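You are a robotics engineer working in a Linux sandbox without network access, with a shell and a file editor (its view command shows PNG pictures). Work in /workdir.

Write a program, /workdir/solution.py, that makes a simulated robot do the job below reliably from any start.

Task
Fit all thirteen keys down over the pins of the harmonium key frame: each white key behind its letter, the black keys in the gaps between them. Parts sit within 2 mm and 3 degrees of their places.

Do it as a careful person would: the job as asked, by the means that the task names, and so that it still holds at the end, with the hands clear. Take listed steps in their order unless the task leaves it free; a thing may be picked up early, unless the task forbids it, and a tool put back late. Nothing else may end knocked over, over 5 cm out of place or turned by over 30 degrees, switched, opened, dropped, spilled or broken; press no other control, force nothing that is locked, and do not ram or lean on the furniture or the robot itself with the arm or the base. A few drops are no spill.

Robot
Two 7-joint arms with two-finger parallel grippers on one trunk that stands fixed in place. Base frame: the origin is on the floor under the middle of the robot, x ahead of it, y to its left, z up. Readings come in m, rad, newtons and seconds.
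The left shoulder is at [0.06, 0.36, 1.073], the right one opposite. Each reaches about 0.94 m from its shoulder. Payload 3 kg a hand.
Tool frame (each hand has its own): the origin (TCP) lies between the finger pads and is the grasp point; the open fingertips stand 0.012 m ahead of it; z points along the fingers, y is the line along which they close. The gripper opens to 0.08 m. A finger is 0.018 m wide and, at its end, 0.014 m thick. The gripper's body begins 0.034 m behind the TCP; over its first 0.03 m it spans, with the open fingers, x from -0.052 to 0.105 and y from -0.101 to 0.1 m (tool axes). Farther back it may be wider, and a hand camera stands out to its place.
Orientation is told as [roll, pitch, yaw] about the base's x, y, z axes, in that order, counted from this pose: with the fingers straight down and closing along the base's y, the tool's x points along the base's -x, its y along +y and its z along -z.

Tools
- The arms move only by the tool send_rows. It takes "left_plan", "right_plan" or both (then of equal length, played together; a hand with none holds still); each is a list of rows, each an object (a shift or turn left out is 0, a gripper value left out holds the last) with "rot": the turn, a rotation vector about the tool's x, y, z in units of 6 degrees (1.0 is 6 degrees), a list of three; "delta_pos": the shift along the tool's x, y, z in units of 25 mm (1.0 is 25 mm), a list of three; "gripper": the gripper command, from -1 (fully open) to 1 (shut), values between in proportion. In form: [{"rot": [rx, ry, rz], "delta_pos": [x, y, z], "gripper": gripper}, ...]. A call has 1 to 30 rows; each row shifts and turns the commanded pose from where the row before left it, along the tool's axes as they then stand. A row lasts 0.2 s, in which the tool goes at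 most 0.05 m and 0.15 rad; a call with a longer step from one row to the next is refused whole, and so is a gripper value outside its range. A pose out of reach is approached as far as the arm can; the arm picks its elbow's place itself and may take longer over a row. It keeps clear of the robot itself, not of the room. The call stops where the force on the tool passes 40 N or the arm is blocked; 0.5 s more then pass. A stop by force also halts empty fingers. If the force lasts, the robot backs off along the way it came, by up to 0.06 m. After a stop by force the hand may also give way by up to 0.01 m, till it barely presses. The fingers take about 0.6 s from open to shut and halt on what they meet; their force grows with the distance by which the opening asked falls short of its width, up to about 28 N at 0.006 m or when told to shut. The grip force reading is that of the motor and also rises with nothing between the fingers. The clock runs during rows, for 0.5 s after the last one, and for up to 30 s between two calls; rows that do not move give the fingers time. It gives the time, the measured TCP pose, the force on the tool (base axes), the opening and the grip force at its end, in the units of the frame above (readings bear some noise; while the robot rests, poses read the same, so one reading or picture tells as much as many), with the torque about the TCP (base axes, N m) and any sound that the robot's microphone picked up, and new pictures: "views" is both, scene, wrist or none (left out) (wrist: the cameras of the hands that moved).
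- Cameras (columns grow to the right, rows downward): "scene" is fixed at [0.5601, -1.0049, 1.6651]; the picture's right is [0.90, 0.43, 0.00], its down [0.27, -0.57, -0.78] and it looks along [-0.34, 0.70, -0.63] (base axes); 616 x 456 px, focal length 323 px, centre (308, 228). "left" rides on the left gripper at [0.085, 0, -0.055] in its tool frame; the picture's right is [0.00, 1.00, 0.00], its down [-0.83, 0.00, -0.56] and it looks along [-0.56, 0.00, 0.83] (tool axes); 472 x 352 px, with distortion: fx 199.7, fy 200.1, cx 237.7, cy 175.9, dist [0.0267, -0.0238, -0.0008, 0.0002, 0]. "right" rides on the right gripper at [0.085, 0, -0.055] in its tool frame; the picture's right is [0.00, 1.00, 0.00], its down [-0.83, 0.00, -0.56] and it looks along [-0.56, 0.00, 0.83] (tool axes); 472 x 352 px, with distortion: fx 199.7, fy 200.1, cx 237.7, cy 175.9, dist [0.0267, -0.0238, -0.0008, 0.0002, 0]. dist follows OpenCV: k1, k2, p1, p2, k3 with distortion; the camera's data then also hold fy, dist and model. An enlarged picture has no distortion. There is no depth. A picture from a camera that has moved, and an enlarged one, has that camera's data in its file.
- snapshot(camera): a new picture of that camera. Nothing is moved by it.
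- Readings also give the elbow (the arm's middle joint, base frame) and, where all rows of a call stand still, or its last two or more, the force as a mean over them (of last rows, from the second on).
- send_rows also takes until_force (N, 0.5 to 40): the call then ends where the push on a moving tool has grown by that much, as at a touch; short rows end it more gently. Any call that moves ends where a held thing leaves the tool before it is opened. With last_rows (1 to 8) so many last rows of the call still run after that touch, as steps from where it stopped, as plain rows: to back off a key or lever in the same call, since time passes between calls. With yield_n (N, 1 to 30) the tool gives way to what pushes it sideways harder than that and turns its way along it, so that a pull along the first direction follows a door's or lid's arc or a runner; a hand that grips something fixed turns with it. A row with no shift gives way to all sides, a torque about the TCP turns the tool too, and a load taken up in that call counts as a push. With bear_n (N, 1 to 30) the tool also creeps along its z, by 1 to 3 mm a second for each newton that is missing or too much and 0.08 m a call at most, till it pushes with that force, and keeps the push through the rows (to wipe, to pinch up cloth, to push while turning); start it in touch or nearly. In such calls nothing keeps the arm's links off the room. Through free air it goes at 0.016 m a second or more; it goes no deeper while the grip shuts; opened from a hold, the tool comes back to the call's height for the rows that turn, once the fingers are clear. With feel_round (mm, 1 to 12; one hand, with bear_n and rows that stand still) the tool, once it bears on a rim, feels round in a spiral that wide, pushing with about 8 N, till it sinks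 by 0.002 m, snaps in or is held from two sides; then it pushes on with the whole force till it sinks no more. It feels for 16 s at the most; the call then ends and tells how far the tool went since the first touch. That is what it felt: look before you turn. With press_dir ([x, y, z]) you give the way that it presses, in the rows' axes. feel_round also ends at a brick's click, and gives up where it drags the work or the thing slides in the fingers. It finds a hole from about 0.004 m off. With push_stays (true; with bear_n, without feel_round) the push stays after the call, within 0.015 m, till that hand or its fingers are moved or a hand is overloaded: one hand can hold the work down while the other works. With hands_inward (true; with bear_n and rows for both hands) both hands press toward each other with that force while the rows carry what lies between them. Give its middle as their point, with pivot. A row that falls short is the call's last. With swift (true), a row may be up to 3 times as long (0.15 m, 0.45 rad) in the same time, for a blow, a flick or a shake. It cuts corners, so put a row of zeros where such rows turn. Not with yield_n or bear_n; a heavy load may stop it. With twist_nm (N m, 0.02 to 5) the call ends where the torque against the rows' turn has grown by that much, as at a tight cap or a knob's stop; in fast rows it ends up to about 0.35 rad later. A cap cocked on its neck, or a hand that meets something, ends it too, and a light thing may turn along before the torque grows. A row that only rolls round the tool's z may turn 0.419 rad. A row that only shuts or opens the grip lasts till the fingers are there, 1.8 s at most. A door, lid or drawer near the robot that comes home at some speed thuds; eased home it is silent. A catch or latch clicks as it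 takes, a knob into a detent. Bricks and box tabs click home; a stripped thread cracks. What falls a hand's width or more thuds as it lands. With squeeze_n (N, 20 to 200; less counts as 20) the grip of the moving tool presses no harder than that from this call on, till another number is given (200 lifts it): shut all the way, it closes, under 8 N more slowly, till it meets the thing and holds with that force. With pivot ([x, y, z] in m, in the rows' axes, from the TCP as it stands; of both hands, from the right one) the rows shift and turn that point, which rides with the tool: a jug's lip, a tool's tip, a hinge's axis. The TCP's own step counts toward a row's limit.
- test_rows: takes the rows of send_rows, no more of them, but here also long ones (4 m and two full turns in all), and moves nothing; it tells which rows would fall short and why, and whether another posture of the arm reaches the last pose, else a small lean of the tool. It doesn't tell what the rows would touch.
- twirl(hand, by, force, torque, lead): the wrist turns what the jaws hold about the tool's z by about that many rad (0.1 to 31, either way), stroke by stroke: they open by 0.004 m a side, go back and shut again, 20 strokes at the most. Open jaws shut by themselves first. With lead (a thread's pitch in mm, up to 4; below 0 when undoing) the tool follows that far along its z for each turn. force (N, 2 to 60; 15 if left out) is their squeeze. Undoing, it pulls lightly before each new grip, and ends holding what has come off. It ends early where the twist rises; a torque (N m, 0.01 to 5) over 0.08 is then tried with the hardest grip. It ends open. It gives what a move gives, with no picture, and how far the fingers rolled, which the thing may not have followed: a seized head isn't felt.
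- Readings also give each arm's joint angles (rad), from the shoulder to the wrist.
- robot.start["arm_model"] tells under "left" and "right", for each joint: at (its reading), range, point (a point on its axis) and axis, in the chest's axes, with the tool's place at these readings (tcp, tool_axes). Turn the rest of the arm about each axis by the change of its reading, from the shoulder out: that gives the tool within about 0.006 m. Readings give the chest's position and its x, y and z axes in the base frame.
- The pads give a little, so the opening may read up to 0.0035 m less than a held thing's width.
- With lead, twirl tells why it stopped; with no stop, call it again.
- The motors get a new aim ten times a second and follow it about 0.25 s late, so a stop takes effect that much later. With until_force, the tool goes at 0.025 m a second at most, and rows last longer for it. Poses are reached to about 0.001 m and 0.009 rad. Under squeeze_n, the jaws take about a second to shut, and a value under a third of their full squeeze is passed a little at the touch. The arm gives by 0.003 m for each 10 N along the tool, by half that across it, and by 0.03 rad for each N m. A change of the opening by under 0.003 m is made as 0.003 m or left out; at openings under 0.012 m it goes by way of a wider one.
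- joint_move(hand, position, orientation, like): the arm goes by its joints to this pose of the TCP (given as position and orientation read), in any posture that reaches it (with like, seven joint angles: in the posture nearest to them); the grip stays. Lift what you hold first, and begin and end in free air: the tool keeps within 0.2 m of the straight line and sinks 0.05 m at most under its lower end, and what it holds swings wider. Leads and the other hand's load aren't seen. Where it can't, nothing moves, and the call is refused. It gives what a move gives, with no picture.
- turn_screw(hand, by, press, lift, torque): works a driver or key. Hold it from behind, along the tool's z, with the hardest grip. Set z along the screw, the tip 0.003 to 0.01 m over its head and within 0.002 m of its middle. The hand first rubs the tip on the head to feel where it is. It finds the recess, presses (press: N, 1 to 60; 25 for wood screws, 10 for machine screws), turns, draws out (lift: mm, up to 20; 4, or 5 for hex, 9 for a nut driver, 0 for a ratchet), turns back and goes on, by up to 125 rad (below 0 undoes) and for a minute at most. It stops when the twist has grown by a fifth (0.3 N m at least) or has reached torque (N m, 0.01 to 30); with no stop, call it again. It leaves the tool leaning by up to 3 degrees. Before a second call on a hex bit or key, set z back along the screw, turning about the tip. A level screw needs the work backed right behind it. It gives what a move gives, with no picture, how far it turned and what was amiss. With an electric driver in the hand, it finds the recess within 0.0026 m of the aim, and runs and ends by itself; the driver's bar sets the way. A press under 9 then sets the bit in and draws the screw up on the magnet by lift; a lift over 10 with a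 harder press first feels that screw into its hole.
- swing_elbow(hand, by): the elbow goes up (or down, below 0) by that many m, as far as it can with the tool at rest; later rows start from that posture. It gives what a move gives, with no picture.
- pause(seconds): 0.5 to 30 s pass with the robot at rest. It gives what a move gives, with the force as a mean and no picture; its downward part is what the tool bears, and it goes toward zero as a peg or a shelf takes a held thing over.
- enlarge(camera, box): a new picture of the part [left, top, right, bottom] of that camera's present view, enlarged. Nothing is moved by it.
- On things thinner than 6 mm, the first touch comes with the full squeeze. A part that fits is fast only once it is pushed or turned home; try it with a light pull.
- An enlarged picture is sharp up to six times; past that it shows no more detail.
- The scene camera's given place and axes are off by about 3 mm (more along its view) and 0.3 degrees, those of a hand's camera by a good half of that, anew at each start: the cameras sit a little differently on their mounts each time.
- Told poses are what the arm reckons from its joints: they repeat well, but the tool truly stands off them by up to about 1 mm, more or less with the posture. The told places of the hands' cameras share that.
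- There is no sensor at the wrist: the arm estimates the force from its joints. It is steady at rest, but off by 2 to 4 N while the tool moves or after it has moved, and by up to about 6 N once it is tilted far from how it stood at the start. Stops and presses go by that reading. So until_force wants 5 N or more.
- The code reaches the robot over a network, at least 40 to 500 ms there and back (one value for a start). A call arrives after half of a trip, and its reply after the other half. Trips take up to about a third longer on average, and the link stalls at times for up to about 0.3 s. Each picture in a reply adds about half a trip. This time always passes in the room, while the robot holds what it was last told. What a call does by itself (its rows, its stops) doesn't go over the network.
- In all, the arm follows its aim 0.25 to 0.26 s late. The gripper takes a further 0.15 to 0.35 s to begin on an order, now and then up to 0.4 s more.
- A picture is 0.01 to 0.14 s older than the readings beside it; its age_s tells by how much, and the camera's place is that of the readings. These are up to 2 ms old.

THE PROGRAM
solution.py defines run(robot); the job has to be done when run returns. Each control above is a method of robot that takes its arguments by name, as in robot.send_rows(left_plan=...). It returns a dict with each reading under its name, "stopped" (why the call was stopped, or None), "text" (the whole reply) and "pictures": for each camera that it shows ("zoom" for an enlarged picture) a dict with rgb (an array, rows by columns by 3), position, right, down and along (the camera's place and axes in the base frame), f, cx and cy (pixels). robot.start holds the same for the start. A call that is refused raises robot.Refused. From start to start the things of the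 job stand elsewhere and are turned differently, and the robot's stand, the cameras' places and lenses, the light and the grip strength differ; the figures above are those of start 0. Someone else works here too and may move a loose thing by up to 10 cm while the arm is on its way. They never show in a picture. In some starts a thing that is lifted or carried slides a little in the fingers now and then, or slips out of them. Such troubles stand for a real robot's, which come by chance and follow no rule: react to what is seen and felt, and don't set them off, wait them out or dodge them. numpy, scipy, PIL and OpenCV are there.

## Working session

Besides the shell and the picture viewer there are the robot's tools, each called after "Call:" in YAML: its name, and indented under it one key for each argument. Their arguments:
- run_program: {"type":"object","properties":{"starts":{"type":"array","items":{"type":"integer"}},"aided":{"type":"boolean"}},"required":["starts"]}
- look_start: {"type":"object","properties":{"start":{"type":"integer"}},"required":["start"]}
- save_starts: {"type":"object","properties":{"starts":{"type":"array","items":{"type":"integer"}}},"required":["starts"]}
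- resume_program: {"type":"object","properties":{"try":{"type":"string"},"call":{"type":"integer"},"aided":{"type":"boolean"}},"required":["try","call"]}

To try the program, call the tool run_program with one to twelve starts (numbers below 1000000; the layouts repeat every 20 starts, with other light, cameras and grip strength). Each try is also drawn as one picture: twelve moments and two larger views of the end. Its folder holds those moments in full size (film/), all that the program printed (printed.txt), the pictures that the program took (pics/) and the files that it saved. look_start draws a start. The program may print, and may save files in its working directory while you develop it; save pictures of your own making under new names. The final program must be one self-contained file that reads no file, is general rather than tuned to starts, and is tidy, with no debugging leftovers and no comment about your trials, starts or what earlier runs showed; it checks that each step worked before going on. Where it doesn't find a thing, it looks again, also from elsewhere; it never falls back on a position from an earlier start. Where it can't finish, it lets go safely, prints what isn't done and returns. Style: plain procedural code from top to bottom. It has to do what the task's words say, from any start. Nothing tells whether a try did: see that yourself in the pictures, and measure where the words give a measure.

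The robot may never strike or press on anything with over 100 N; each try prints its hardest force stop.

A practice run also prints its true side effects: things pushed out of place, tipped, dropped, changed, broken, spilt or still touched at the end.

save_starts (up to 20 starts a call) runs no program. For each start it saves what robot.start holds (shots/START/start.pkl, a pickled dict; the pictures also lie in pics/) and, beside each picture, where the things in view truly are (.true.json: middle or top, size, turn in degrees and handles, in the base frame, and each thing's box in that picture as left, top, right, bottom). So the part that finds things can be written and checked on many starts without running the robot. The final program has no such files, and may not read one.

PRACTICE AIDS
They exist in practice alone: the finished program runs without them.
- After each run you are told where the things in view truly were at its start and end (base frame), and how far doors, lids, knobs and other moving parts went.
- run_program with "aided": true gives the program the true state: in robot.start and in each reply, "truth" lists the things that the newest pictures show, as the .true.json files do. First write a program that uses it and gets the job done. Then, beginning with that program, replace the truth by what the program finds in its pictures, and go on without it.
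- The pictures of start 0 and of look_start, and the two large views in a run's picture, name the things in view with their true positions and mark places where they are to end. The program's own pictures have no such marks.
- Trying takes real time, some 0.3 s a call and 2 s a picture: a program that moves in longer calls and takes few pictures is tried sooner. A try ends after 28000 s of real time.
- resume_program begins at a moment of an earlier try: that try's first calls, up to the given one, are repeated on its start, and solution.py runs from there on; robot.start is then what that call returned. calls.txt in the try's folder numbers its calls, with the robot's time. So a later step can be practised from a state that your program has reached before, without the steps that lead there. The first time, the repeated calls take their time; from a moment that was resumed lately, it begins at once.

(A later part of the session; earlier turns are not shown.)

```bash
cd /workdir && cat src/c_*.py src/d_*.py
```

```text
# ---------------------------------------------------------------- spotting things in one picture

def overhead(view, height, cell=2 * MM, half=0.26):
    """The view redrawn on a level plane: picture, what of it is seen, and each cell's place."""
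    middle = view.pose[:2, 3] + 0.28 * view.pose[:2, 2]
    ticks = np.arange(-half, half, cell)
    places = np.stack(np.meshgrid(middle[0] + ticks, middle[1] + ticks, [height], indexing="ij"), -1)[:, :, 0]
    seen = in_sight(view, places[::2, ::2].reshape(-1, 3)).reshape(len(ticks[::2]), -1).astype(np.uint8)
    return sample(view.rgb, project(view, places)), cv2.resize(seen, places.shape[:2]), places


def chroma(rgb):
    """Colours as complex numbers: the angle is the hue, the size the saturation."""
    red, green, blue = np.moveaxis(rgb, -1, 0)
    return (red - (green + blue) / 2 + 0.866j * (green - blue)) / (rgb.max(-1) + 10)


def spot_frame(view):
    """Where the row of coloured dots on dark wood puts the frame, or None."""
    eye = view.pose[:3, 3]
    image, _, places = overhead(view, eye[2] - 0.28, 1.5 * MM)
    value = cv2.GaussianBlur(image.max(2), (0, 0), 0.8)
    spots = []
    for level in range(60, 250, 25):
        _, _, stats, middles = cv2.connectedComponentsWithStats((value > level).astype(np.uint8))
        wide, high, area = stats[:, 2:].T
        for spot in middles[(area > 25) & (area < 400) & (area > 0.4 * np.maximum(wide, high) ** 2)]:
            if all(norm(spot - other) > 3 for other in spots):
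                spots.append(spot)
    pairs = np.array([pair for pair in itertools.permutations(spots, 2) if 65 < norm(pair[0] - pair[1]) < 190])
    if not len(pairs):
        return None
    first, pitch = pairs[:, :1], (pairs[:, 1:] - pairs[:, :1]) / 7
    middles = first + np.arange(8)[:, None] * pitch
    rims = 0.28 * np.array([pitch, -pitch, pitch[..., ::-1] * [1, -1], pitch[..., ::-1] * [-1, 1]])
    dots = np.mean([sample(image, middles + rim) for rim in rims], 0)
    gaps = sample(image, middles[:, :7] + pitch / 2)
    seen, wanted = chroma(dots), np.exp(1j * np.radians([HUES[name] for name in WHITES]))
    seen, wanted = seen - seen.mean(1, keepdims=True), wanted - wanted.mean()
    score = (seen @ wanted.conj()).real / (norm(seen, axis=1) * norm(wanted) + 0.2)
    score *= np.median(gaps.max(2), 1) < 0.85 * np.median(dots.max(2), 1)
    if score.max() < 0.7:
        return None
    low, high = places[0, 0] + np.c_[pairs[score.argmax(), :, ::-1] * 1.5 * MM, [0, 0]]
    low, high = eye + (np.array([low, high]) - eye) * 2 * SLOT_Y["low C"] * MM / norm(low - high)
    yaw = np.arctan2(high[0] - low[0], low[1] - high[1])
    return pose_of((low + high) / 2, (0, 0, yaw)) @ shift(-DOTS_X * MM, 0, -DOTS_Z * MM)


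def spot_bars(view, bench, dark):
    """Bars of a key's size, the clearest first, as poses on the bench.

    White keys are paler than the wood.  Black ones may mirror a light, but stay greyer than it.
    """
    image, seen, places = overhead(view, bench + 0.02)
    red, _, blue = np.moveaxis(image, -1, 0)
    tone = -np.log(np.maximum(red - blue, 0) + 15) / 1.5 if dark else np.log(blue + 20)
    found = []
    for degrees in range(0, 180, 4):
        warp = cv2.getRotationMatrix2D(np.array(tone.shape) / 2, -degrees, 1)
        strips = cv2.blur(cv2.warpAffine(tone, warp, tone.shape), (5, 12))
        flanks = cv2.erode(strips, np.ones((1, 7)))
        ridge = strips - np.maximum(np.roll(flanks, 8, 1), np.roll(flanks, -8, 1))
        parts = np.array([np.roll(ridge, cells, 0) for cells in (-18, -6, 6, 18)])
        valid = cv2.erode(cv2.warpAffine(seen, warp, tone.shape), np.ones((45, 13)), borderValue=0)
        score = (parts.min(0) + parts.mean(0)) / 2 * valid
        for row, column in np.argwhere((score > 0.2) & (score == cv2.dilate(score, np.ones((31, 9))))):
            y, x = cv2.invertAffineTransform(warp) @ (column, row, 1) * 2 * MM
            found.append((score[row, column], pose_of(places[0, 0] + (x, y, -0.02), (0, 0, np.radians(degrees)))))
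    bars = []
    for _, bar in sorted(found, key=lambda item: -item[0]):
        if not any((np.abs(apply(inv(other), bar[:3, 3])[:2]) < (0.11, 0.018)).all() for other in bars):
            bars.append(bar)
    return bars


def colours_at(view, pose, points):
    return sample(view.rgb, project(view, apply(pose, points)))


def hue_error(view, name, pose, middle):
    """How far the dot at a place is from its letter's colour, from 0 to 1."""
    disc = np.vstack([circle(middle, radius, 0, 16)[:, :3] for radius in (3, 5, 7)])
    colour = chroma(colours_at(view, pose, disc)).mean()
    return abs(np.angle(colour * np.exp(-1j * np.radians(HUES[name])))) / np.pi


def colour_doubt(view, kind, pose):
    """How badly a key's colours disagree with the picture; it is taken off the share of matching edges."""
    if kind != "black":
        return 0.0 if pose[2, 2] < 0.7 else max(0.0, hue_error(view, kind, pose, (22, 0, 20)) - 0.2)
    cap = colours_at(view, pose, MM * np.array(list(itertools.product(range(56, 135, 6), (-3, 3), (3, 12, 21, 30)))))
    tail = colours_at(view, pose, line((165, 0, 15), (186, 0, 15))[:, :3])
    return 0.0 if np.percentile(cap.max(1), 5) < 0.55 * np.median(tail.max(1)) else 0.5


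def fit_resting(view, kind, pose, screens=(), slack=1.0):
    """Fit a key that lies somewhere; slack is how far its height may be off, in mm."""
    pose, quality = fit([view], partial(key_edges, kind), pose, level_at(pose, key_middle(kind)),
                        (0.01, 0.01, slack * MM, 0.003, slack * 0.003, 0.05), screens)
    seen = in_sight(view, apply(pose, line((key_boxes(kind)[0, 0, 0] / MM, 0, 19), (190, 0, 19))[:, :3])).mean()
    return pose, quality * min(1.0, seen / 0.8) - colour_doubt(view, kind, pose)


def name_bar(view, dark, bar, toppled):
    """The key that best explains a bar, as (kind, pose, quality); toppled is what may lie on its side."""
    guesses = []
    for flip in (0, np.pi):
        place = bar @ turn(z=flip)
        if not dark:
            head, _ = search([view], head_edges, place @ shift(-0.1), place, (0.075, 0.006, 0, 0, 0, 0.06), 2 * MM)
            head, quality = fit([view], head_edges, head, head, (0.01, 0.01, 0.001, 0.003, 0.003, 0.1))
            guesses += [(kind, *fit_resting(view, kind, head)) for kind in WHITES if quality > 0.4]
        for kind in ["black"] if dark else [kind for kind in toppled if kind != "black"]:
            for quarters in [0] * dark + [1, 2, 3] * (kind in toppled):
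                pose, _ = search([view], partial(key_edges, kind), place @ shift(0.015 * dark) @ lying(kind, quarters),
                                 place, (0.04 if dark else 0.06, 0.008, 0, 0, 0, 0.06), 2 * MM)
                guesses.append((kind, *fit_resting(view, kind, pose)))
    return max(guesses, key=lambda guess: guess[2], default=(None, bar, 0.0))


# ---------------------------------------------------------------- moving a hand and looking with it

REACH = 0.79


def told_pose(reply, name):
    pose = shift(*reply[name + "_position"])
    pose[:3, :3] = Rotation.from_euler("xyz", reply[name + "_orientation"]).as_matrix()
    return pose @ DOWNWARD


def make_hand(robot, name):
    """A hand's state.  aim is its commanded pose, tool its pose at the last look, held a key's pose in it."""
    aim = told_pose(robot.start, name)
    model = robot.start["arm_model"][name]
    shoulder = np.add(robot.start["chest position"], model["point"][0])
    return SimpleNamespace(robot=robot, name=name, reply=robot.start, aim=aim, tool=aim, view=None, held=None,
                           mount=inv(aim) @ camera_pose(robot.start["pictures"][name]), correction=np.eye(4),
                           shoulder=shoulder, wrist_middle=np.mean(model["range"][6]),
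                           wrist_sense=-np.sign(np.dot(model["axis"][6], model["tool_axes"][2])),
                           park=shift(0.45, np.sign(shoulder[1]) * 0.45, shoulder[2]) @ DOWNWARD)


def width(hand):
    return hand.reply[hand.name + "_width"]


def stretch(hand, pose):
    return norm(pose[:2, 3] - hand.shoulder[:2])


def move(hand, goals, step=0.035, opening=None, rest=0, look=False, **options):
    """Take the tool through the poses in straight lines; tells whether it got there unhindered."""
    rows, aim = [], hand.aim
    for goal in goals:
        way = twist(inv(aim) @ goal)
        count = int(max(norm(way[:3]) / step, norm(way[3:]) / 0.14)) + 1
        poses = [aim @ pose_of(way[:3] * i / count, way[3:] * i / count) for i in range(count + 1)]
        for row in [twist(inv(before) @ after) for before, after in zip(poses, poses[1:])] + [np.zeros(6)]:
            rows.append({"delta_pos": (row[:3] / 0.025).tolist(), "rot": (np.degrees(row[3:]) / 6).tolist()})
        aim = goal
    rows += [{"delta_pos": [0, 0, 0]} for _ in range(rest + look)]
    if opening is not None:
        rows[0]["gripper"] = 1 - min(opening, 0.08) / 0.04
    while rows:
        plan, rows = rows[:30], rows[30:]
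        hand.reply = hand.robot.send_rows(**{hand.name + "_plan": plan}, **options,
                                          views="wrist" if look and not rows else "none")
        if hand.reply["stopped"]:
            break
    error = twist(inv(aim) @ told_pose(hand.reply, hand.name))
    arrived = not hand.reply["stopped"] and norm(error[:3]) < 0.004 and norm(error[3:]) < 0.04
    if not arrived: print('      short', hand.name, str(hand.reply["stopped"])[:70], np.round(error * 1000, 1), hand.reply[hand.name + "_ft_force"])  # DEV
    if look:
        take_view(hand, hand.reply if arrived else hand.robot.snapshot(camera=hand.name))
        # Each move ends a little off at random, so the aim follows the seen pose only in part.
        error = twist(inv(aim) @ hand.tool) * min(0.8, 0.35 + 4 * norm(aim[:3, 3] - hand.aim[:3, 3]))
        aim = aim @ pose_of(error[:3], error[3:])
    hand.aim = aim if arrived else told_pose(hand.reply, hand.name)
    return arrived


def take_view(hand, reply):
    picture = reply["pictures"][hand.name]
    hand.tool = camera_pose(picture) @ inv(hand.mount)
    hand.view = make_view(picture, hand.correction, [(hand.tool, hand_boxes(width(hand)))])


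def closer(hand, points):
    """The hand's view enlarged about some points, where that shows more."""
    size = np.array(hand.view.rgb.shape[1::-1])
    pixels = project(hand.view, points)
    low, high = np.clip([pixels.min(0) - 14, pixels.max(0) + 14], 0, size)
    share = max(*((high - low) / size), 0.2)
    if share > 0.8:
        return hand.view
    low = np.clip((low + high - share * size) / 2, 0, (1 - share) * size)
    reply = hand.robot.enlarge(camera=hand.name, box=np.r_[low, low + share * size].astype(int).tolist())
    return make_view(reply["pictures"]["zoom"], hand.correction, hand.view.screens)


def travel(hand, goal, height, **options):
    """Go to a pose by way of a safe height, turning the wrist the way that it has room for."""
    yaw = heading(hand.aim)
    now, then = (complex(*(pose[:2, 3] - hand.shoulder[:2])) for pose in (hand.aim, goal))
    room = hand.wrist_sense * (hand.wrist_middle - hand.reply[hand.name + "_joint angles"][6]) + np.angle(then / now)
    by = room + (heading(goal) - yaw - room + np.pi) % (2 * np.pi) - np.pi
    if abs(by) > 1:
        height = max(height, hand.park[2, 3] - 0.1)
    start, end = (raised(pose, max(0.0, height - pose[2, 3])) for pose in (hand.aim, goal))
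    if abs(by) > 1:
        middle = pose_of((start[:3, 3] + end[:3, 3]) / 2, (0, 0, yaw + by / 2 - np.pi)) @ DOWNWARD
        return move(hand, [start, middle, end, goal], **options)
    return move(hand, [start, end, goal], **options)


def park(hand):
    """Take a hand out of the way, with its elbow up; tells whether it is there."""
    if norm(twist(inv(hand.aim) @ hand.park)) < 0.02:
        return True
    arrived = travel(hand, hand.park, hand.park[2, 3] - 0.1)
    high = hand.aim[2, 3] > hand.park[2, 3] - 0.05
    if high and (not arrived or hand.reply[hand.name + "_elbow"][2] < hand.shoulder[2] + 0.27):
        print('  POSTURE', hand.name, hand.reply[hand.name + "_joint angles"])  # DEV
        try:
            hand.reply = hand.robot.joint_move(hand=hand.name, position=hand.park[:3, 3].tolist(), orientation=[0, 0, 0],
                                               like=hand.robot.start[hand.name + "_joint angles"])
        except hand.robot.Refused:
            return arrived
        hand.aim = told_pose(hand.reply, hand.name)
    return norm(hand.aim[:3, 3] - hand.park[:3, 3]) < 0.02


def lower(hand, goal, step=0.004, **options):
    """Go down gently; a touch counts only if it repeats, since the force reading wanders."""
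    for _ in range(2):
        if move(hand, [goal], step, until_force=7, **options):
            return True
        move(hand, [raised(hand.aim, 0.003)], **options)
    return False


def calibrate(hand):
    """Find out from the open finger pads how the camera sits on its mount."""
    points = apply(hand.tool, pad_edges(None)[:, :3])
    views = [closer(hand, half) for half in np.split(points, 2)]
    for view in views:
        view.screens = []
    guess, _ = search([SimpleNamespace(**{**vars(hand.view), "screens": []})], pad_edges, hand.tool, hand.tool,
                      (0.004, 0.004, 0.004, 0, 0, 0), 0.7 * MM)
    pads, quality = fit(views, pad_edges, guess, guess, [0.005] * 3 + [1e-4] * 3, reaches=(1.5, 1.0, 0.7, 0.5))
    print('  pads', hand.name, np.round(twist(inv(hand.tool) @ pads)[:3] * 1000, 2), round(quality, 2))  # DEV
    if quality > 0.6:
        hand.correction = inv(hand.mount) @ inv(pads) @ hand.tool @ hand.mount
    return quality > 0.6
```

```bash
cd /workdir && cat src/e_*.py fall.py
```

```text
# ---------------------------------------------------------------- knowing where things are

def bench(job):
    return job.frame[2, 3]


def seat(job, slot):
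    return job.frame @ shift(0, SLOT_Y[slot] * MM, FELT_Z * MM)


def solids(job, but=None):
    """All that is known to be there, as (pose, boxes), but for one key."""
    keys = [(key.pose, key_boxes(key.kind)) for key in [*job.loose, *job.fitted.values()] if key is not but]
    hands = [(hand.aim, hand_boxes(width(hand))) for hand in job.hands if hand.held is not None]
    return [(job.frame, FRAME_BOXES), *keys, *hands]


def covered(things, point, margin):
    """Whether a point lies over or under one of the things."""
    for pose, boxes in things:
        points = corners(boxes) @ (inv(level_at(pose, (0, 0, 0))) @ pose)[:3, :3].T
        here = apply(inv(level_at(pose, (0, 0, 0))), point)
        if ((here > points.min(0) - margin) & (here < points.max(0) + margin))[:2].all():
            return True
    return False


def missing(job):
    """The kinds of key that are neither fitted nor known to lie anywhere."""
    wanted = Counter(kind_for(slot) for slot in SLOT_Y if slot not in job.fitted)
    return list(wanted - Counter(key.kind for key in job.loose))


def other_hand(job, hand):
    return job.hands[hand is job.hands[0]]


def look_from(job, position, yaw=0.0):
    """Look down from a place with the nearest free hand; gives that hand, or None."""
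    pose = pose_of(position, (0, 0, yaw)) @ DOWNWARD
    hand = min((hand for hand in job.hands if hand.held is None), key=lambda hand: stretch(hand, pose))
    if stretch(hand, pose) > REACH - 0.02 or not park(other_hand(job, hand)):
        return None
    travel(hand, pose, position[2], opening=0.08, look=True)
    return hand


def measure_frame(job, hand, guess, screens=()):
    """Fit the frame's dots near a guess, and take that as its place if they are the right ones."""
    to_dots = shift(DOTS_X * MM, 0, DOTS_Z * MM)
    pose, _ = search([hand.view], dot_edges, guess, guess @ to_dots, (0.009, 0.009, 0, 0, 0, 0.04), screens=screens)
    view = closer(hand, apply(pose, dot_edges(None)[:, :3]))
    pose, quality = fit([view], dot_edges, pose, pose @ to_dots, (0.005, 0.005, 0.004, 0.004, 0.002, 0.02), screens)
    middles = np.array([(DOTS_X, SLOT_Y[name], DOTS_Z) for name in WHITES])
    errors = [hue_error(view, name, pose, middle) for name, middle, seen
              in zip(WHITES, middles, in_sight(view, apply(pose, middles * MM), screens)) if seen]
    print('    frame', hand.name, np.round(twist(inv(guess) @ pose) * 1000, 1), round(quality, 2), np.round(np.median(errors), 2))  # DEV
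    if quality < 0.7 or len(errors) < 3 or np.median(errors) > 0.12:
        return False
    pose = level_at(pose, to_dots[:3, 3]) @ inv(to_dots)
    for key in job.fitted.values():
        key.pose = pose @ inv(job.frame) @ key.pose
    job.frame = pose
    return True


def find_frame(job):
    """Look over the bench till the frame shows, starting where it was last seen."""
    height = job.hands[0].park[2, 3]
    places = [(x, y, height) for x in (0.58, 0.68, 0.48) for y in (0, -0.15, 0.15, -0.3, 0.3)]
    if job.frame is not None:
        places.insert(0, (*apply(job.frame, (0, 0, 0))[:2], height))
    for place in places:
        hand = look_from(job, place)
        guess = spot_frame(hand.view) if hand else None
        if guess is not None and measure_frame(job, hand, guess):
            return True
    return False


def spot_keys(job, view, toppled):
    """Add the keys that a view shows, and that are not yet known, to the loose ones."""
    for dark in (False, True):
        wanted = [kind for kind in missing(job) if (kind == "black") == dark]
        for bar in spot_bars(view, bench(job), dark) if wanted else ():
            if abs(apply(inv(view.pose), bar[:3, 3])[0]) > 0.15 or covered(solids(job), bar[:3, 3], 0.004):
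                continue
            kind, pose, quality = name_bar(view, dark, bar, wanted if toppled else [])
            middle = apply(pose, key_middle(kind)) if quality > 0.75 else None
            if middle is None or kind not in missing(job) or covered(solids(job), middle, 0):
                continue
            if sum(other == kind and norm(place - middle) < 0.01 for other, place in job.mistaken) < 2:
                job.loose.append(SimpleNamespace(kind=kind, pose=pose, failures=0))
                job.lain.append(middle)
                print('  spotted', kind, np.round(middle, 3), round(np.degrees(heading(pose))), round(pose[2, 2], 1), round(quality, 2))  # DEV


def survey(job):
    """Look along the bench for the missing keys, and again from elsewhere while any are left."""
    near, job.lost_at = job.lost_at, None
    x, y, _ = apply(job.frame, FRAME_BOXES[0].mean(0))
    row = y + np.arange(-0.42, 0.5, 0.13)
    if near is not None:
        row = sorted([near[1], *row], key=lambda aside: abs(aside - near[1]))
    rounds = [(x - 0.045, 0.0, 0.0), (x + 0.05, 0.06, 0.0), (x - 0.12, -0.06, 0.0), (x + 0.03, 0.08, -np.pi / 2)]
    for number, (ahead, offset, yaw) in enumerate(rounds):
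        for aside in row:
            if not missing(job):
                return
            hand = look_from(job, (ahead, aside + offset, bench(job) + 0.25), yaw)
            if hand:
                spot_keys(job, hand.view, toppled=number > 0 or near is not None)


def locate(job, hand, key):
    """Measure a key from close above; tells whether it is there."""
    screens = solids(job, but=key)
    guess, _ = search([hand.view], partial(key_edges, key.kind), key.pose, level_at(key.pose, key_middle(key.kind)),
                      (0.009, 0.006, 0, 0, 0, 0.04), screens=screens)
    pose, quality = fit_resting(hand.view, key.kind, guess, screens, slack=2.0)
    print('    confirm', key.kind, np.round(twist(inv(key.pose) @ pose) * 1000, 1), round(quality, 2), round((pose[2, 3] - bench(job)) * 1000, 1))  # DEV
    if quality > 0.75:
        key.pose = pose
    return quality > 0.75


def forget(job, key):
    job.loose = [other for other in job.loose if other is not key]


def along_sight(eye, pose, rises):
    """The poses of a bar that look the same from the eye, with its two ends raised by pairs of heights."""
    ends = apply(pose, [(-0.07, 0, 0), (0.07, 0, 0)])
    ends = ends + (eye - ends) / (eye - ends)[:, 2:] * np.asarray(rises)[..., None]
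    way = (ends[:, 1] - ends[:, 0]) / norm(ends[:, 1] - ends[:, 0], axis=1)[:, None]
    poses = np.tile(pose, (len(ends), 1, 1))
    poses[:, :3, :3] = Rotation.from_rotvec(np.cross(pose[:3, 0], way)).as_matrix() @ pose[:3, :3]
    poses[:, :3, 3] = ends.mean(1)
    return poses


def fit_fallen(views, view, kind, bar, screens=()):
    """The pose and quality of a key, lying any way up and leaning or not, that a bar in one of the views may be."""
    edges_of, to_key = partial(fallen_edges, kind), shift(*-key_middle(kind))
    rises = list(itertools.product(np.arange(-0.016, 0.045, 0.004), repeat=2))
    guesses = []
    for flip, roll in itertools.product((0, np.pi), np.arange(8) * np.pi / 4):
        axis = bar @ shift(z=0.02) @ turn(z=flip)
        pose, _ = search([view], edges_of, axis @ turn(x=roll) @ to_key, axis, (0.064, 0.009, 0, 0, 0, 0.08), 3 * MM, screens)
        pose, _ = best_of(views, edges_of, pose, along_sight(view.pose[:3, 3], pose @ inv(to_key), rises) @ to_key, 2.5 * MM, screens)
        guesses.append(search(views, edges_of, pose, pose @ inv(to_key), (0.03, 0, 0, 0, 0, 0), 2 * MM, screens))
    fits = []
    for pose, _ in sorted(guesses, key=lambda guess: -guess[1])[:8]:
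        fits.append(fit(views, edges_of, pose, pose @ inv(to_key), (0.01, 0.01, 0.01, 0.3, 0.1, 0.1), screens, (5, 4, 3, 2, 1.5, 1, 0.8)))
    return fits
```

```bash
cd /workdir && cat src/f_*.py src/g_*.py
```

```text
# ---------------------------------------------------------------- picking a key up and putting it down

GRIP_DEPTH = 8 * MM
CARRY_HEIGHT = 75 * MM
HANDOVER_HEIGHT = 165 * MM


def balance_point(kind):
    return {"black": 102, "high C": 90}.get(kind, 82) * MM


def grip_spots(key, hand, ends):
    """Where along a key a hand may take it, so as to reach it at each of some poses."""
    spots = np.arange(66 if key.kind == "black" else 62, 127, 4) * MM
    return [x for x in spots if all(stretch(hand, end @ shift(x)) < REACH for end in ends)]


def grasp_at(key, x):
    """The tool's pose in a key's frame that takes it by its top at x, and the key's width there."""
    box = key_boxes(key.kind)[0 if key.kind == "black" else 1]
    upright = turn(x=-quarters_rolled(key.pose) * np.pi / 2)
    _, wide, high = np.abs(upright[:3, :3].T @ (box[1] - box[0]))
    return shift(x, *box.mean(0)[1:]) @ upright @ shift(z=high / 2 - GRIP_DEPTH + TIP) @ DOWNWARD, wide


def filling(pose, boxes):
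    """Points that fill the boxes, a few mm apart."""
    grids = [np.meshgrid(*[np.linspace(low, high, int((high - low) / 0.004) + 2) for low, high in box.T]) for box in boxes]
    return apply(pose, np.vstack([np.stack(grid, -1).reshape(-1, 3) for grid in grids]))


def clearance(points, pose, boxes):
    """How far the nearest of the points stays from some boxes."""
    local = apply(inv(pose), points)[:, None]
    return np.maximum(boxes[:, 0] - local, local - boxes[:, 1]).max(2).min(initial=1.0)


def plan_grasp(job, key, spots):
    """Where to take a key: near its balance point, with room for the fingers."""
    middle = apply(key.pose, key_middle(key.kind))
    things = [filling(*thing) for thing in solids(job, but=key)]
    things = [points[norm(points - middle, axis=1) < 0.09] for points in things]
    plans = []
    for x in spots:
        grasp, wide = grasp_at(key, x)
        for margin in (0.008, 0.004):
            gaps = [clearance(points, key.pose @ grasp, hand_boxes(wide + margin)) for points in things]
            merit = min(*gaps, 0.003) - 0.04 * abs(x - balance_point(key.kind)) + 0.3 * margin
            plans.append(SimpleNamespace(merit=merit, grasp=grasp, wide=wide, opening=wide + margin, gap=min(gaps),
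                                         nearest=solids(job, but=key)[np.argmin(gaps)][0]))
    return max(plans, key=lambda plan: plan.merit)


def measure_held(hand, key, sharp=False):
    """A key's pose in the fingers, or None.  It can slide and swing there, but hardly go aside."""
    edges_of = partial(key_edges, key.kind)
    before = hand.tool @ hand.held
    found, _ = search([hand.view], edges_of, before, hand.tool, (0.008, 0, 0.006, 0, 0.2, 0), MM)
    views = [hand.view]
    if sharp:
        front, tail = key_boxes(key.kind)
        front[1, 0], tail[0, 0] = front[0, 0] + 0.04, 0.13
        views = [closer(hand, apply(found, corners([box]))) for box in (front, tail)]
    aside = np.array([0.0005, 0.002, 0.004]) if sharp else np.full(3, 1e-4)
    spread = (0.002, aside[0], 0.001, aside[1], 0.02, aside[2])
    fits = [fit(views, edges_of, guess, hand.tool, spread, reaches=(1.5, 1.0, 0.7, 0.6)) for guess in (before, found)]
    pose, quality = fits[fits[1][1] > fits[0][1] + 0.03]
    print('    held', 'sharp' if sharp else '', np.round(twist(inv(hand.tool) @ pose @ inv(hand.held)) * 1000, 1), [round(f[1], 2) for f in fits], width(hand))  # DEV
    return inv(hand.tool) @ pose if quality > 0.6 else None


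def still_held(job, hand):
    """Whether the key is still in the fingers; if not, it is searched for below them."""
    if width(hand) > 0.005:
        return True
    print('  SLIPPED OUT', np.round(hand.aim[:3, 3], 3))  # DEV
    job.lost_at, hand.held = hand.aim[:3, 3], None
    move(hand, [raised(hand.aim, 0.06)], rest=4)
    return False


def follow_held(job, hand, key, sharp=False):
    """Bring the key's pose in the fingers up to date; tells whether it is there and was seen."""
    held = measure_held(hand, key, sharp) if still_held(job, hand) else None
    if held is not None:
        hand.held = held
    return held is not None


def let_go(hand, opening):
    move(hand, [hand.aim], opening=opening, rest=3)
    hand.held = None
    move(hand, [raised(hand.aim, 0.05)])


def hover(job, hand, key, spots):
    """Look at a key from just over where it is to be gripped."""
    grasp, wide = grasp_at(key, min(spots, key=lambda x: abs(x - balance_point(key.kind))))
    return travel(hand, raised(key.pose @ grasp, 0.06), bench(job) + 0.11, opening=wide + 0.008, look=True)


def grip(job, hand, key, spots):
    """Go down and close the fingers on a key; tells whether they hold it as planned."""
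    plan = plan_grasp(job, key, spots)
    print('    plan x', round(plan.grasp[0, 3] * 1000), 'gap', round(plan.gap * 1000, 1), 'margin', round((plan.opening - plan.wide) * 1000))  # DEV
    goal = key.pose @ plan.grasp
    move(hand, [raised(goal, 0.03)], opening=plan.opening, rest=1)
    if not lower(hand, goal, 0.005):
        move(hand, [raised(goal, 0.06)])
        return False
    move(hand, [hand.aim], opening=0.0, rest=2, look=True, squeeze_n=200)
    x, _, z = apply(inv(hand.tool) @ goal, (0, 0, 0))
    hand.held = shift(x, 0, z) @ inv(plan.grasp)
    if abs(width(hand) - plan.wide) > 0.003:
        print('  BAD GRIP', width(hand))  # DEV
        let_go(hand, plan.opening)
    return hand.held is not None


def pick(job, hand, key, spots):
    """Take a loose key and lift it clear; tells whether the hand then holds it."""
    if not park(other_hand(job, hand)) or not hover(job, hand, key, spots):
        return False
    if not locate(job, hand, key):
        job.lost_at = apply(key.pose, key_middle(key.kind))
        job.mistaken.append((key.kind, job.lost_at))
        forget(job, key)
        return False
    if not grip(job, hand, key, spots):
        return False
    if not follow_held(job, hand, key):
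        print('  NOT SEEN')  # DEV
        let_go(hand, width(hand) + 0.008)
        return False
    forget(job, key)
    move(hand, [raised(hand.aim, CARRY_HEIGHT)], 0.02, look=True)
    follow_held(job, hand, key)
    return hand.held is not None


def carry(job, hand, pose):
    """Bring the held key to a pose, over all that stands on the bench, and look at it."""
    goal = pose @ inv(hand.held)
    return travel(hand, goal, bench(job) + CARRY_HEIGHT + goal[2, 3] - pose[2, 3], step=0.03, look=True)


def free_place(job, key, suits, yaw=0.0, depths=(0.0, -0.02, -0.04, -0.06)):
    """The barest place for a key in the row of keys, of those that suit, and the gap around it."""
    points = np.vstack([filling(*thing) for thing in solids(job, but=key)])
    points = points[points[:, 2] < bench(job) + 0.005]
    room = MM * np.array([[[-100, -12, -50], [100, 12, 50]]])
    row = [place[1] for place in job.lain]
    best = -np.inf, None, -np.inf
    for ahead in depths:
        for y in np.arange(min(row), max(row), 0.005):
            place = pose_of((apply(job.frame, FRAME_BOXES[0].mean(0))[0] + ahead, y, bench(job)), (0, 0, yaw))
            if suits(place):
                gap = clearance(points[np.abs(points[:, 1] - y) < 0.15], place, room)
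                merit = min(gap, 0.03) + 0.02 * (ahead - abs(y - key.pose[1, 3]))
                best = max(best, (merit, place, gap), key=lambda item: item[0])
    return best[1:]


def put_down(job, hand, key, place):
    """Lay the held key on the bench; tells whether the hand is then free."""
    pose = place @ lying(key.kind, quarters_rolled(key.pose))
    arrived = carry(job, hand, raised(pose, 0.045))
    follow_held(job, hand, key)
    if arrived and hand.held is not None:
        goal = pose @ inv(hand.held)
        move(hand, [raised(goal, 0.025)])
        lower(hand, raised(goal, -0.001))
        let_go(hand, width(hand) + 0.008)
        key.pose = pose
        job.loose.append(key)
    return hand.held is None


def turn_over(job, hand, key, by):
    """Roll the held key by a quarter turn: the other hand takes its tail, rolls it and hands it back."""
    helper = other_hand(job, hand)
    yaw = np.sign(helper.shoulder[1]) * np.pi / 2
    roll = quarters_rolled(key.pose) * np.pi / 2
    place, _ = free_place(job, key, lambda at: max(stretch(hand, at) + 0.05, stretch(helper, at) - 0.06) < REACH, yaw, [0.0])
    if place is None:
        return False
    pose = raised(place, HANDOVER_HEIGHT) @ turn(x=roll) @ shift(*-key_middle(key.kind))
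    if not carry(job, hand, pose) or not follow_held(job, hand, key):
        return False
    key.pose = hand.tool @ hand.held
    tail = key.pose @ shift(0.176, *key_boxes(key.kind)[1].mean(0)[1:]) @ turn(x=-roll)
    # The helper's camera turns between facing the robot and facing up, where it is clear of the bench.
    start = 0.0 if by * yaw < 0 else -by
    facing, before, after = (tail @ turn(x=angle) @ turn(y=-np.pi / 2) for angle in (-yaw, start, start + by))
    back = shift(z=-0.06)
    if move(helper, [raised(facing @ back, 0.08), before @ back, before], 0.025, opening=0.05):
        move(helper, [before], opening=0.0, rest=3, squeeze_n=200)
    print('    helper', width(helper), helper.reply[helper.name + "_ft_force"], helper.reply[helper.name + "_joint angles"])  # DEV
    if 0.008 < width(helper) < 0.026:
        helper.held = inv(before) @ key.pose
        let_go(hand, 0.05)
        move(helper, [after], rest=2)
        key.pose = helper.aim @ helper.held
        for _ in range(3):
            if still_held(job, helper) and hand.held is None:
                hover(job, hand, key, [balance_point(key.kind)])
                locate(job, hand, key)
                grip(job, hand, key, [balance_point(key.kind)])
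    turned, helper.held = helper.held is not None and hand.held is not None, None
    move(helper, [helper.aim], opening=0.05, rest=3)
    move(helper, [helper.aim @ back, raised(facing @ back, 0.08), helper.park])
    return turned


# ---------------------------------------------------------------- fitting a key over its pins

def holes(slot):
    """The front and rear pin holes in a key's underside."""
    return MM * np.array([(26, 0, 0), (176, np.mean(TAILS[slot]), 0)] if slot in TAILS else [(68, 0, 0), (176, 0, 0)])


def misplacement(slot, pose, target):
    """How far each of a key's holes is from where it should be, in the target's axes."""
    return apply(inv(target) @ pose, holes(slot)) - holes(slot)


def line_up(job, hand, key, slot):
    """Hold the key over its place, and measure both it and the frame in one view."""
    forward = min(0.0, 0.072 - inv(hand.held)[0, 3])
    for last_chance in (False, True):
        arrived = carry(job, hand, seat(job, slot) @ shift(forward, 0, 0.045))
        if not follow_held(job, hand, key, sharp=True) or not arrived:
            return False
        if measure_frame(job, hand, job.frame, [(hand.tool @ hand.held, key_boxes(key.kind))]):
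            return True
        if last_chance or not find_frame(job) or not park(other_hand(job, hand)):
            return False


def sink(job, hand, key, slot, aside):
    """Lower the key till both pins are in it; False if it catches or moves in the fingers."""
    for height in (0.03, 0.017, GRIP_DEPTH + 0.002):
        goal = seat(job, slot) @ shift(0, aside, height) @ inv(hand.held)
        free = lower(hand, goal, 0.003, look=True) if height < 0.03 else move(hand, [goal], 0.01, look=True)
        held = measure_held(hand, key) if still_held(job, hand) else None
        if held is not None: print('    at', np.round(misplacement(slot, hand.tool @ hand.held, seat(job, slot)).ravel() * 1000, 2), free)  # DEV
        if not free or held is None or np.abs(misplacement(slot, held, hand.held)).max() > 0.0025:
            return False
    return True


def measure_fitted(job, hand, slot):
    """Look at a key in the frame from two sides; gives its pose, or None if it isn't there."""
    key, views = job.fitted[slot], []
    for side in (-1, 1):
        above = job.frame @ shift(0.07, SLOT_Y[slot] * MM + side * 0.04, 0.115) @ DOWNWARD
        above[:2, 3] += (hand.shoulder - above[:3, 3])[:2] * max(0.0, 1 - REACH / stretch(hand, above))
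        travel(hand, above, above[2, 3], opening=0.08, look=True)
        measure_frame(job, hand, job.frame)
        views.append(hand.view)
    fits = []
    for front, rear in ((0, 0), (0.006, 0.006), (0.014, 0), (0.014, 0.014), (0, 0.026), (0.014, 0.026)):
        guess = seat(job, slot) @ shift(0.026, 0, front) @ turn(y=(front - rear) / 0.15) @ shift(-0.026)
        fits.append(fit(views, partial(key_edges, key.kind), guess, guess @ shift(0.1, 0, 0.02),
                        (0.002, 0.002, 0.005, 0.01, 0.04, 0.01), solids(job, but=key)))
        if fits[-1][1] > 0.8:
            break
    pose, quality = max(fits, key=lambda item: item[1])
    print('    seated', slot, np.round(misplacement(slot, pose, seat(job, slot)).ravel() * 1000, 1), round(quality, 2))  # DEV
    return pose if quality > 0.55 else None


def check_fitted(job, hand, slot):
    """Make sure that a key is down on its pins, pressing it gently if it is only stuck on them."""
    key = job.fitted[slot]
    for pressed in (False, True):
        pose = measure_fitted(job, hand, slot)
        if pose is None:
            continue
        error = misplacement(slot, pose, seat(job, slot))
        if np.abs(error[:, :2]).max() < 0.002 and error[:, 2].max() < 0.0015:
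            return True
        if pressed or error[:, 2].max() > 0.011:
            break
        print('  PRESS')  # DEV
        top = seat(job, slot) @ grasp_at(key, 0.03 if slot in TAILS else 0.1)[0] @ shift(z=-GRIP_DEPTH)
        travel(hand, raised(top, 0.025), bench(job) + 0.115, opening=0.0)
        lower(hand, raised(top, -0.002), 0.002)
    del job.fitted[slot]
    if pose is None:
        job.lost_at = apply(key.pose, key_middle(key.kind))
    else:
        key.pose = pose
        job.loose.append(key)
    return False


def insert(job, hand, key, slot):
    """Fit the held key, trying a little to either side if it catches; tells whether it is in."""
    left, right = (SLOT_Y[slot] + step in [SLOT_Y[other] for other in job.fitted] for step in (23.5, -23.5))
    lean = 0.5 * (right - left) if slot in TAILS else 0.0
    for aside in MM * (lean + np.array([0, 0, 0.6, -0.6, 1.2, -1.2])):
        if hand.held is None or not line_up(job, hand, key, slot):
            break
        if sink(job, hand, key, slot, aside):
            let_go(hand, width(hand) + 0.006)
            key.pose = seat(job, slot)
            job.fitted[slot] = key
            return check_fitted(job, hand, slot)
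        print('  CAUGHT')  # DEV
        move(hand, [raised(hand.aim, 0.03)], 0.01)
    return False


# ---------------------------------------------------------------- the job

PATIENCE = 6
ROOM = 12 * MM


def open_slots(job):
    """The slots that may be filled now: white ones first."""
    slots = [slot for slot in SLOT_Y if slot not in job.fitted]
    whites = [slot for slot in slots if any(key.kind == slot and key.failures < PATIENCE for key in job.loose)]
    return whites or [slot for slot in slots if slot in BLACKS and all(side in job.fitted for side in BLACKS[slot])]


def clear_away(job, key):
    """The step that moves a key that is in the way to a bare place that only one hand reaches, or None."""
    hand = min(job.hands, key=lambda hand: stretch(hand, key.pose @ shift(0.1)))
    spots = grip_spots(key, hand, [key.pose])
    place, gap = free_place(job, key, lambda place: stretch(hand, place) < REACH - 0.04 < stretch(other_hand(job, hand), place) - 0.06)
    if spots and gap > ROOM and key.failures < PATIENCE and plan_grasp(job, key, spots).gap > -0.002:
        return SimpleNamespace(key=key, hand=hand, spots=spots, slot=None, place=place, cost=2.0 + 2 * key.failures)


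def next_step(job, key, slot):
    """What to do next to get a key to a slot, or None.

    Where no hand reaches both, the key is laid down between the hands first.
    """
    target = seat(job, slot)
    hand = min(job.hands, key=lambda hand: max(stretch(hand, end @ shift(0.1)) for end in (key.pose, target)))
    step = SimpleNamespace(key=key, hand=hand, spots=grip_spots(key, hand, [key.pose, target]), slot=slot, place=None,
                           cost=max(stretch(hand, end) for end in (key.pose, target)))
    obstacle = None
    if not step.spots:
        step.hand = min(job.hands, key=lambda hand: stretch(hand, key.pose @ shift(0.1)))
        step.spots, step.slot, step.cost = grip_spots(key, step.hand, [key.pose]), None, step.cost + 1
        step.place, gap = free_place(job, key, lambda place: max(stretch(hand, place) for hand in job.hands) < REACH - 0.02)
        if not step.spots or step.place is None or not grip_spots(key, other_hand(job, step.hand), [target]):
            return None
        if gap < ROOM:
            others = [other for other in job.loose if other is not key]
            obstacle = min(others, key=lambda other: abs(other.pose[1, 3] - step.place[1, 3]), default=None)
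            return clear_away(job, obstacle) if obstacle else None
    plan = plan_grasp(job, key, step.spots)
    if plan.gap < 0:
        step.cost += 3
        obstacle = next((other for other in job.loose if other.pose is plan.nearest), None)
    return obstacle and clear_away(job, obstacle) or step


def choose(job):
    """The easiest next step, or None.  Keys go in beside fitted ones where they can."""
    options = []
    for key, slot in itertools.product(job.loose, open_slots(job)):
        step = next_step(job, key, slot) if kind_for(slot) == key.kind and key.failures < PATIENCE else None
        if step:
            apart = bool(job.fitted) and all(abs(SLOT_Y[slot] - SLOT_Y[other]) > 24 for other in job.fitted)
            way = norm(key.pose[:3, 3] - seat(job, slot)[:3, 3])
            options.append((step.cost + 0.2 * way + 1.5 * apart + 2 * key.failures + 4 * bool(quarters_rolled(key.pose)), step))
    return min(options, key=lambda option: option[0])[1] if options else None


def carry_out(job, step):
    """Take a key, set it upright, and fit it or lay it down; tells whether all went as planned."""
    key, hand = step.key, step.hand
    print('STEP', key.kind, step.slot, hand.name, None if step.place is None else np.round(step.place[:2, 3], 3), 'q', quarters_rolled(key.pose), 't', hand.reply['time'])  # DEV
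    if not pick(job, hand, key, step.spots):
        return False
    home = pose_of((*apply(key.pose, key_middle(key.kind))[:2], bench(job)), (0, 0, heading(key.pose)))
    while quarters_rolled(key.pose) and turn_over(job, hand, key, np.pi / 2 * (-1 if quarters_rolled(key.pose) == 1 else 1)):
        pass
    if hand.held is None:
        return False
    if step.slot and not quarters_rolled(key.pose) and insert(job, hand, key, step.slot):
        return True
    if hand.held is not None and step.place is not None and put_down(job, hand, key, step.place):
        return True
    if hand.held is not None:
        put_down(job, hand, key, home)
    return False


def run(robot):
    job = SimpleNamespace(hands=[make_hand(robot, "left"), make_hand(robot, "right")], frame=None,
                          loose=[], fitted={}, lain=[], mistaken=[], lost_at=None)
    for hand in sorted(job.hands, key=lambda hand: norm(hand.aim[:3, 3] - hand.park[:3, 3])):
        for ahead in (0.0, -0.08, 0.08):
            travel(hand, shift(ahead) @ hand.park, hand.park[2, 3], opening=0.08, rest=2, look=True)
            if calibrate(hand):
                break
    if find_frame(job):
        for _ in range(60):
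            step = choose(job) if job.lost_at is None else None
            if step is None:
                survey(job)
                step = choose(job)
            if step is None:
                break
            if not carry_out(job, step):
                step.key.failures += 1
            if step.hand.held is not None:
                break
    for hand in job.hands:
        park(hand)
    undone = [slot for slot in SLOT_Y if slot not in job.fitted]
    print("Not fitted: " + ", ".join(undone) if undone else "All thirteen keys are fitted.")
```

```bash
cd /workdir && cat t14.py drops.py x3.py tap.py summ.py dev.py; ls runs | tail -30
```

```text
from dev import *
import pickle,sys,time
exec(open('fall.py').read())
C=pickle.load(open('drops.pkl','rb'))
def one(i):
    c=C[i]; t0=time.time(); tc=np.array(c.truth['centre']); res=[]; nb=0
    for v,z in zip(c.near,c.zoom):
        for bar in spot_bars(v,0.8,c.kind=='black'):
            if norm(bar[:2,3]-tc[:2])<0.06 and abs(apply(inv(bar),tc)[1])<0.03:
                nb+=1; res+=fit_fallen(c.zoom,z,c.kind,bar)
    res.sort(key=lambda r:-r[1])
    if not res: return '%d %s no bar'%(i,c.kind),None
    p,q=res[0]; err=norm(apply(p,key_middle(c.kind))-tc)*1000
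    other=[r[1] for r in res if norm(twist(inv(p)@r[0])[3:])>0.3 or norm(apply(r[0],key_middle(c.kind))-apply(p,key_middle(c.kind)))>0.008]
    tilt=np.degrees(np.arccos(np.clip(p[2,2],-1,1))); ok=err<5 and abs(tilt-c.truth['tilt'])<8
    return '%d %s%s v%d b%d q%.2f 2nd%.2f e%.0f t%d/%d %ds'%(i,'' if ok else 'XX ',c.kind,len(c.zoom),nb,q,max(other,default=0),err,tilt,c.truth['tilt'],time.time()-t0),p
if __name__=='__main__':
    from multiprocessing import Pool
    cv2.setNumThreads(0)
    idx=[int(a) for a in sys.argv[1:]] or range(len(C))
    with Pool(2) as P: R=P.map(one,idx,1)
    print(' | '.join(r[0] for r in R))
    ims=[draw(v,partial(fallen_edges,C[i].kind),r[1]) if r[1] is not None else v.rgb[...,::-1].astype(np.uint8) for i,r in zip(idx,R) if 'XX' in r[0] or r[1] is None or len(sys.argv)>1 for v in (C[i].zoom*2)[1:3]]
    if ims: mont(ims[:12],4,1,'v/a.png')
from t12 import *
import ast,pickle
def cases():
    out=[]
    for d in sorted(glob.glob('runs/015_*')):
        T,hands=replay(d[5:]); set_corr(T,hands)
        for i,e in enumerate(T):
            n=e.get('note','')
            if not n.startswith('DROP'): continue
            kind=re.match(r'DROP (low C|high C|\w+)',n).group(1); pos=np.array(ast.literal_eval(n[n.index('['):n.index(']')+1])); t=ast.literal_eval(n[n.index('{'):])
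            if t['centre'][2]<0.7: continue
            h=at(T,hands,i); c=SimpleNamespace(run=d[9:],kind=kind,at=pos,truth=t,wide=h.view,near=[],zoom=[],all=h.reply['truth'],tool=h.tool)
            j=i+1
            while T[j].get('note')!='END':
                p=T[j].get('reply',{}).get('pictures',{})
                if 'zoom' in p: c.zoom[-1]=make_view(pic(p['zoom']),h.correction,h.view.screens)
                elif p: h=at(T,hands,j); c.near.append(h.view); c.zoom.append(h.view)
                j+=1
            out.append(c)
    return out
if __name__=='__main__':
    C=cases(); pickle.dump(C,open('drops.pkl','wb')); print(len(C)); print(C[0].truth)
    print(' | '.join('%d %s z%d t%s'%(i,c.kind,c.truth['centre'][2]*1000-800,c.truth.get('tilt')) for i,c in enumerate(C)))
    ims=[]
    sel=[c for c in C if c.truth['centre'][2]>0.8175][:6]
    for c in sel: ims+=[v.rgb[...,::-1].astype(np.uint8) for v in c.zoom[1:3]]
    mont(ims,4,1,'v/a.png')
def _run(robot):
    job = SimpleNamespace(hands=[make_hand(robot, "left"), make_hand(robot, "right")], frame=None,
                          loose=[], fitted={}, lain=[], mistaken=[], lost_at=None)
    for hand in sorted(job.hands, key=lambda hand: norm(hand.aim[:3, 3] - hand.park[:3, 3])):
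        travel(hand, hand.park, hand.park[2, 3], opening=0.08, rest=2, look=True); calibrate(hand)
    find_frame(job); survey(job)
    rng=np.random.default_rng(int(job.frame[0,3]*1e6))
    ks=list(job.loose); rng.shuffle(ks)
    for key in ks:
        hand=min(job.hands,key=lambda h:stretch(h,key.pose@shift(.1)))
        spots=grip_spots(key,hand,[key.pose])
        if not spots or abs(heading(key.pose))>1 or not pick(job,hand,key,spots): continue
        inward=-np.sign(key.pose[1,3]-job.frame[1,3])
        g=shift(rng.uniform(0,.02),inward*rng.uniform(-0.005,.03),rng.uniform(0,.04))@hand.aim@turn(z=rng.uniform(-.45,.45))@turn(x=rng.uniform(-.3,.3))
        move(hand,[g]); move(hand,[g],opening=0.05,rest=6); hand.held=None
        at=hand.aim[:3,3]
        h=look_from(job,(at[0]-0.03,at[1],1.05)) or hand
        name='black key' if key.kind=='black' else 'white %s key'%key.kind.lower()
        ts=[t for t in h.reply.get('truth',[]) if t['name']==name]
        if not ts: print('GONE'); continue
        t=min(ts,key=lambda t:norm(np.array(t['centre'][:2])-at[:2]))
        print('DROP',key.kind,at.round(3).tolist(),t)
        c=np.array(t['centre'])+np.r_[rng.normal(0,.015,2),0]
        for dx,dy in ((-0.09,0),(0.01,-0.09),(0.01,0.09)):
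            h=look_from(job,(c[0]+dx,c[1]+dy,1.0))
            if h: closer(h,c+np.array([[-.12,0,0],[.12,0,0],[0,-.12,0],[0,.12,0]]))
        print('END')
    for h in job.hands: park(h)


# ---- development recorder ----
import pickle as _pickle, builtins as _builtins, time as _time, traceback as _traceback
_LOG = open('log.txt', 'w')
_TRACE = []
def print(*a):
    _LOG.write(' '.join(map(str, a)) + '\n'); _LOG.flush()
    _TRACE.append(dict(note=' '.join(map(str, a))))
def _keep(name, kw, r):
    d = {k: v for k, v in r.items() if k != 'pictures'}
    d['pictures'] = {c: {**p, 'rgb': cv2.imencode('.png', np.ascontiguousarray(p['rgb']))[1]} for c, p in (r.get('pictures') or {}).items()}
    _TRACE.append(dict(call=name, kw=kw, reply=d))
class _Tap:
    def __init__(self, robot):
        self._r = robot; self.Refused = robot.Refused; self.start = robot.start; _keep('start', {}, robot.start)
    def __getattr__(self, name):
        def f(**kw):
            r = getattr(self._r, name)(**kw); _keep(name, kw, r); return r
        return f
_run = run
def run(robot):
    try:
        _run(_Tap(robot))
    except Exception:
        print(_traceback.format_exc()); _builtins.print(_traceback.format_exc()[-600:])
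    finally:
        _pickle.dump(_TRACE, open('trace.pkl', 'wb'))
import os,sys,glob,re,numpy as np
for d in sorted(glob.glob('/workdir/runs/%s_start*'%sys.argv[1])):
    L=open(d+'/log.txt').read().split('\n'); print('==',d.split('/')[-1],sum(l.startswith('STEP') for l in L),'steps',L[-2][:100]); step=''; out=[]
    for l in L:
        bad=False
        if l.startswith('STEP'): step=l; bad='[' in l or 'q 0' not in l
        nums=lambda:np.array(re.findall(r'-?\d+\.\d*',l.split('[')[1].split(']')[0]),float)
        w=l.split()
        if not w: continue
        if w[0]=='pads': bad=float(w[-1])<0.85
        if w[0]=='confirm': bad=float(w[-2])<0.85 or np.abs(nums()[:3]).max()>6
        if w[0]=='plan': bad=float(w[4])<2
        if w[0]=='held': n=nums(); bad=max(map(float,l.split('[')[2].split(']')[0].split(',')))<0.7 or np.abs(n[:3]).max()>2.5 or abs(n[4])>15 or abs(n[1])>0.8
        if w[0]=='frame': bad=float(w[-2])<0.85 or np.abs(nums()[:3]).max()>3.5
        if w[0]=='seated': bad=float(w[-1])<0.75 or np.abs(nums()).max()>2
        if w[0]=='short': bad='as much as' not in l or len(sys.argv)>2
        if w[0]=='spotted': bad=bool(step)
        if w[0].isupper() and w[0]!='STEP' or 'Error' in l or 'File' in l: bad=True
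        if bad:
            if step and step.strip(): out.append('  '+step); step=' '
            if not l.startswith('STEP'): out.append(re.sub(r'(?<=\S) +',' ',l).replace('stopped in ','').replace('the force on the tool','F')[:140])
    print('\n'.join(out[:int(os.environ.get("N",22))])+(' ...%d more'%(len(out)-22) if len(out)>22 else '')) if out else None
import glob,os
os.chdir('/workdir')
exec(''.join(open(f).read() for f in sorted(glob.glob('/workdir/src/*.py'))))
from tr import load,pic
from mont import mont
np.set_printoptions(precision=2,suppress=True,linewidth=200)
def tool_of(r,h):
    T=shift(*r[h+'_position']); T[:3,:3]=Rotation.from_euler('xyz',r[h+'_orientation']).as_matrix()@DOWNWARD[:3,:3]; return T
def draw(view,edges_of,pose,screens=(),sc=1.0,im=None):
    if im is None: im=cv2.resize(view.rgb[...,::-1].astype(np.uint8),None,fx=sc,fy=sc,interpolation=cv2.INTER_CUBIC)
    P,uv,n,sg,scale=expected_edges(view,edges_of,pose,screens)
    if len(P):
        off,ok=nearest_edges(view,uv,n,sg,np.clip(0.8*MM*scale,2,20)); good=ok&(np.abs(off)<np.maximum(1,0.35*MM*scale))
        for a,g,o in zip(uv,good,ok): cv2.circle(im,tuple(np.round(((a+.5)*sc-.5)*16).astype(int)),14,(0,200,0) if g else (0,0,255) if o else (255,0,255),-1,cv2.LINE_AA,4)
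    return im
def truth_pose(t):
    dx=0.0865 if 'frame' in t['name'] else 0.120 if 'black' in t['name'] else 0.0945
    return pose_of([*t['centre'][:2],0.8],[0,0,np.radians(t['yaw']+90)])@shift(-dx)
def kind_of(t):
    n=t['name']
    if n=='black key': return 'black'
    if n.startswith('white ') and n.endswith(' key'):
        n=n[6:-4]; return n[:-1]+n[-1].upper()
009_start101
009_start102
009_start103
009_start104
009_start105
009_start106
009_start107
009_start108
009_start109
010_start100
011_start102
011_start103
011_start104
011_start108
011_start109
011_start17
012_start0
013_start0
014_start102
014_start103
014_start107
014_start108
014_start116
014_start119
015_start0
015_start115
015_start21
015_start44
015_start66
015_start93
```

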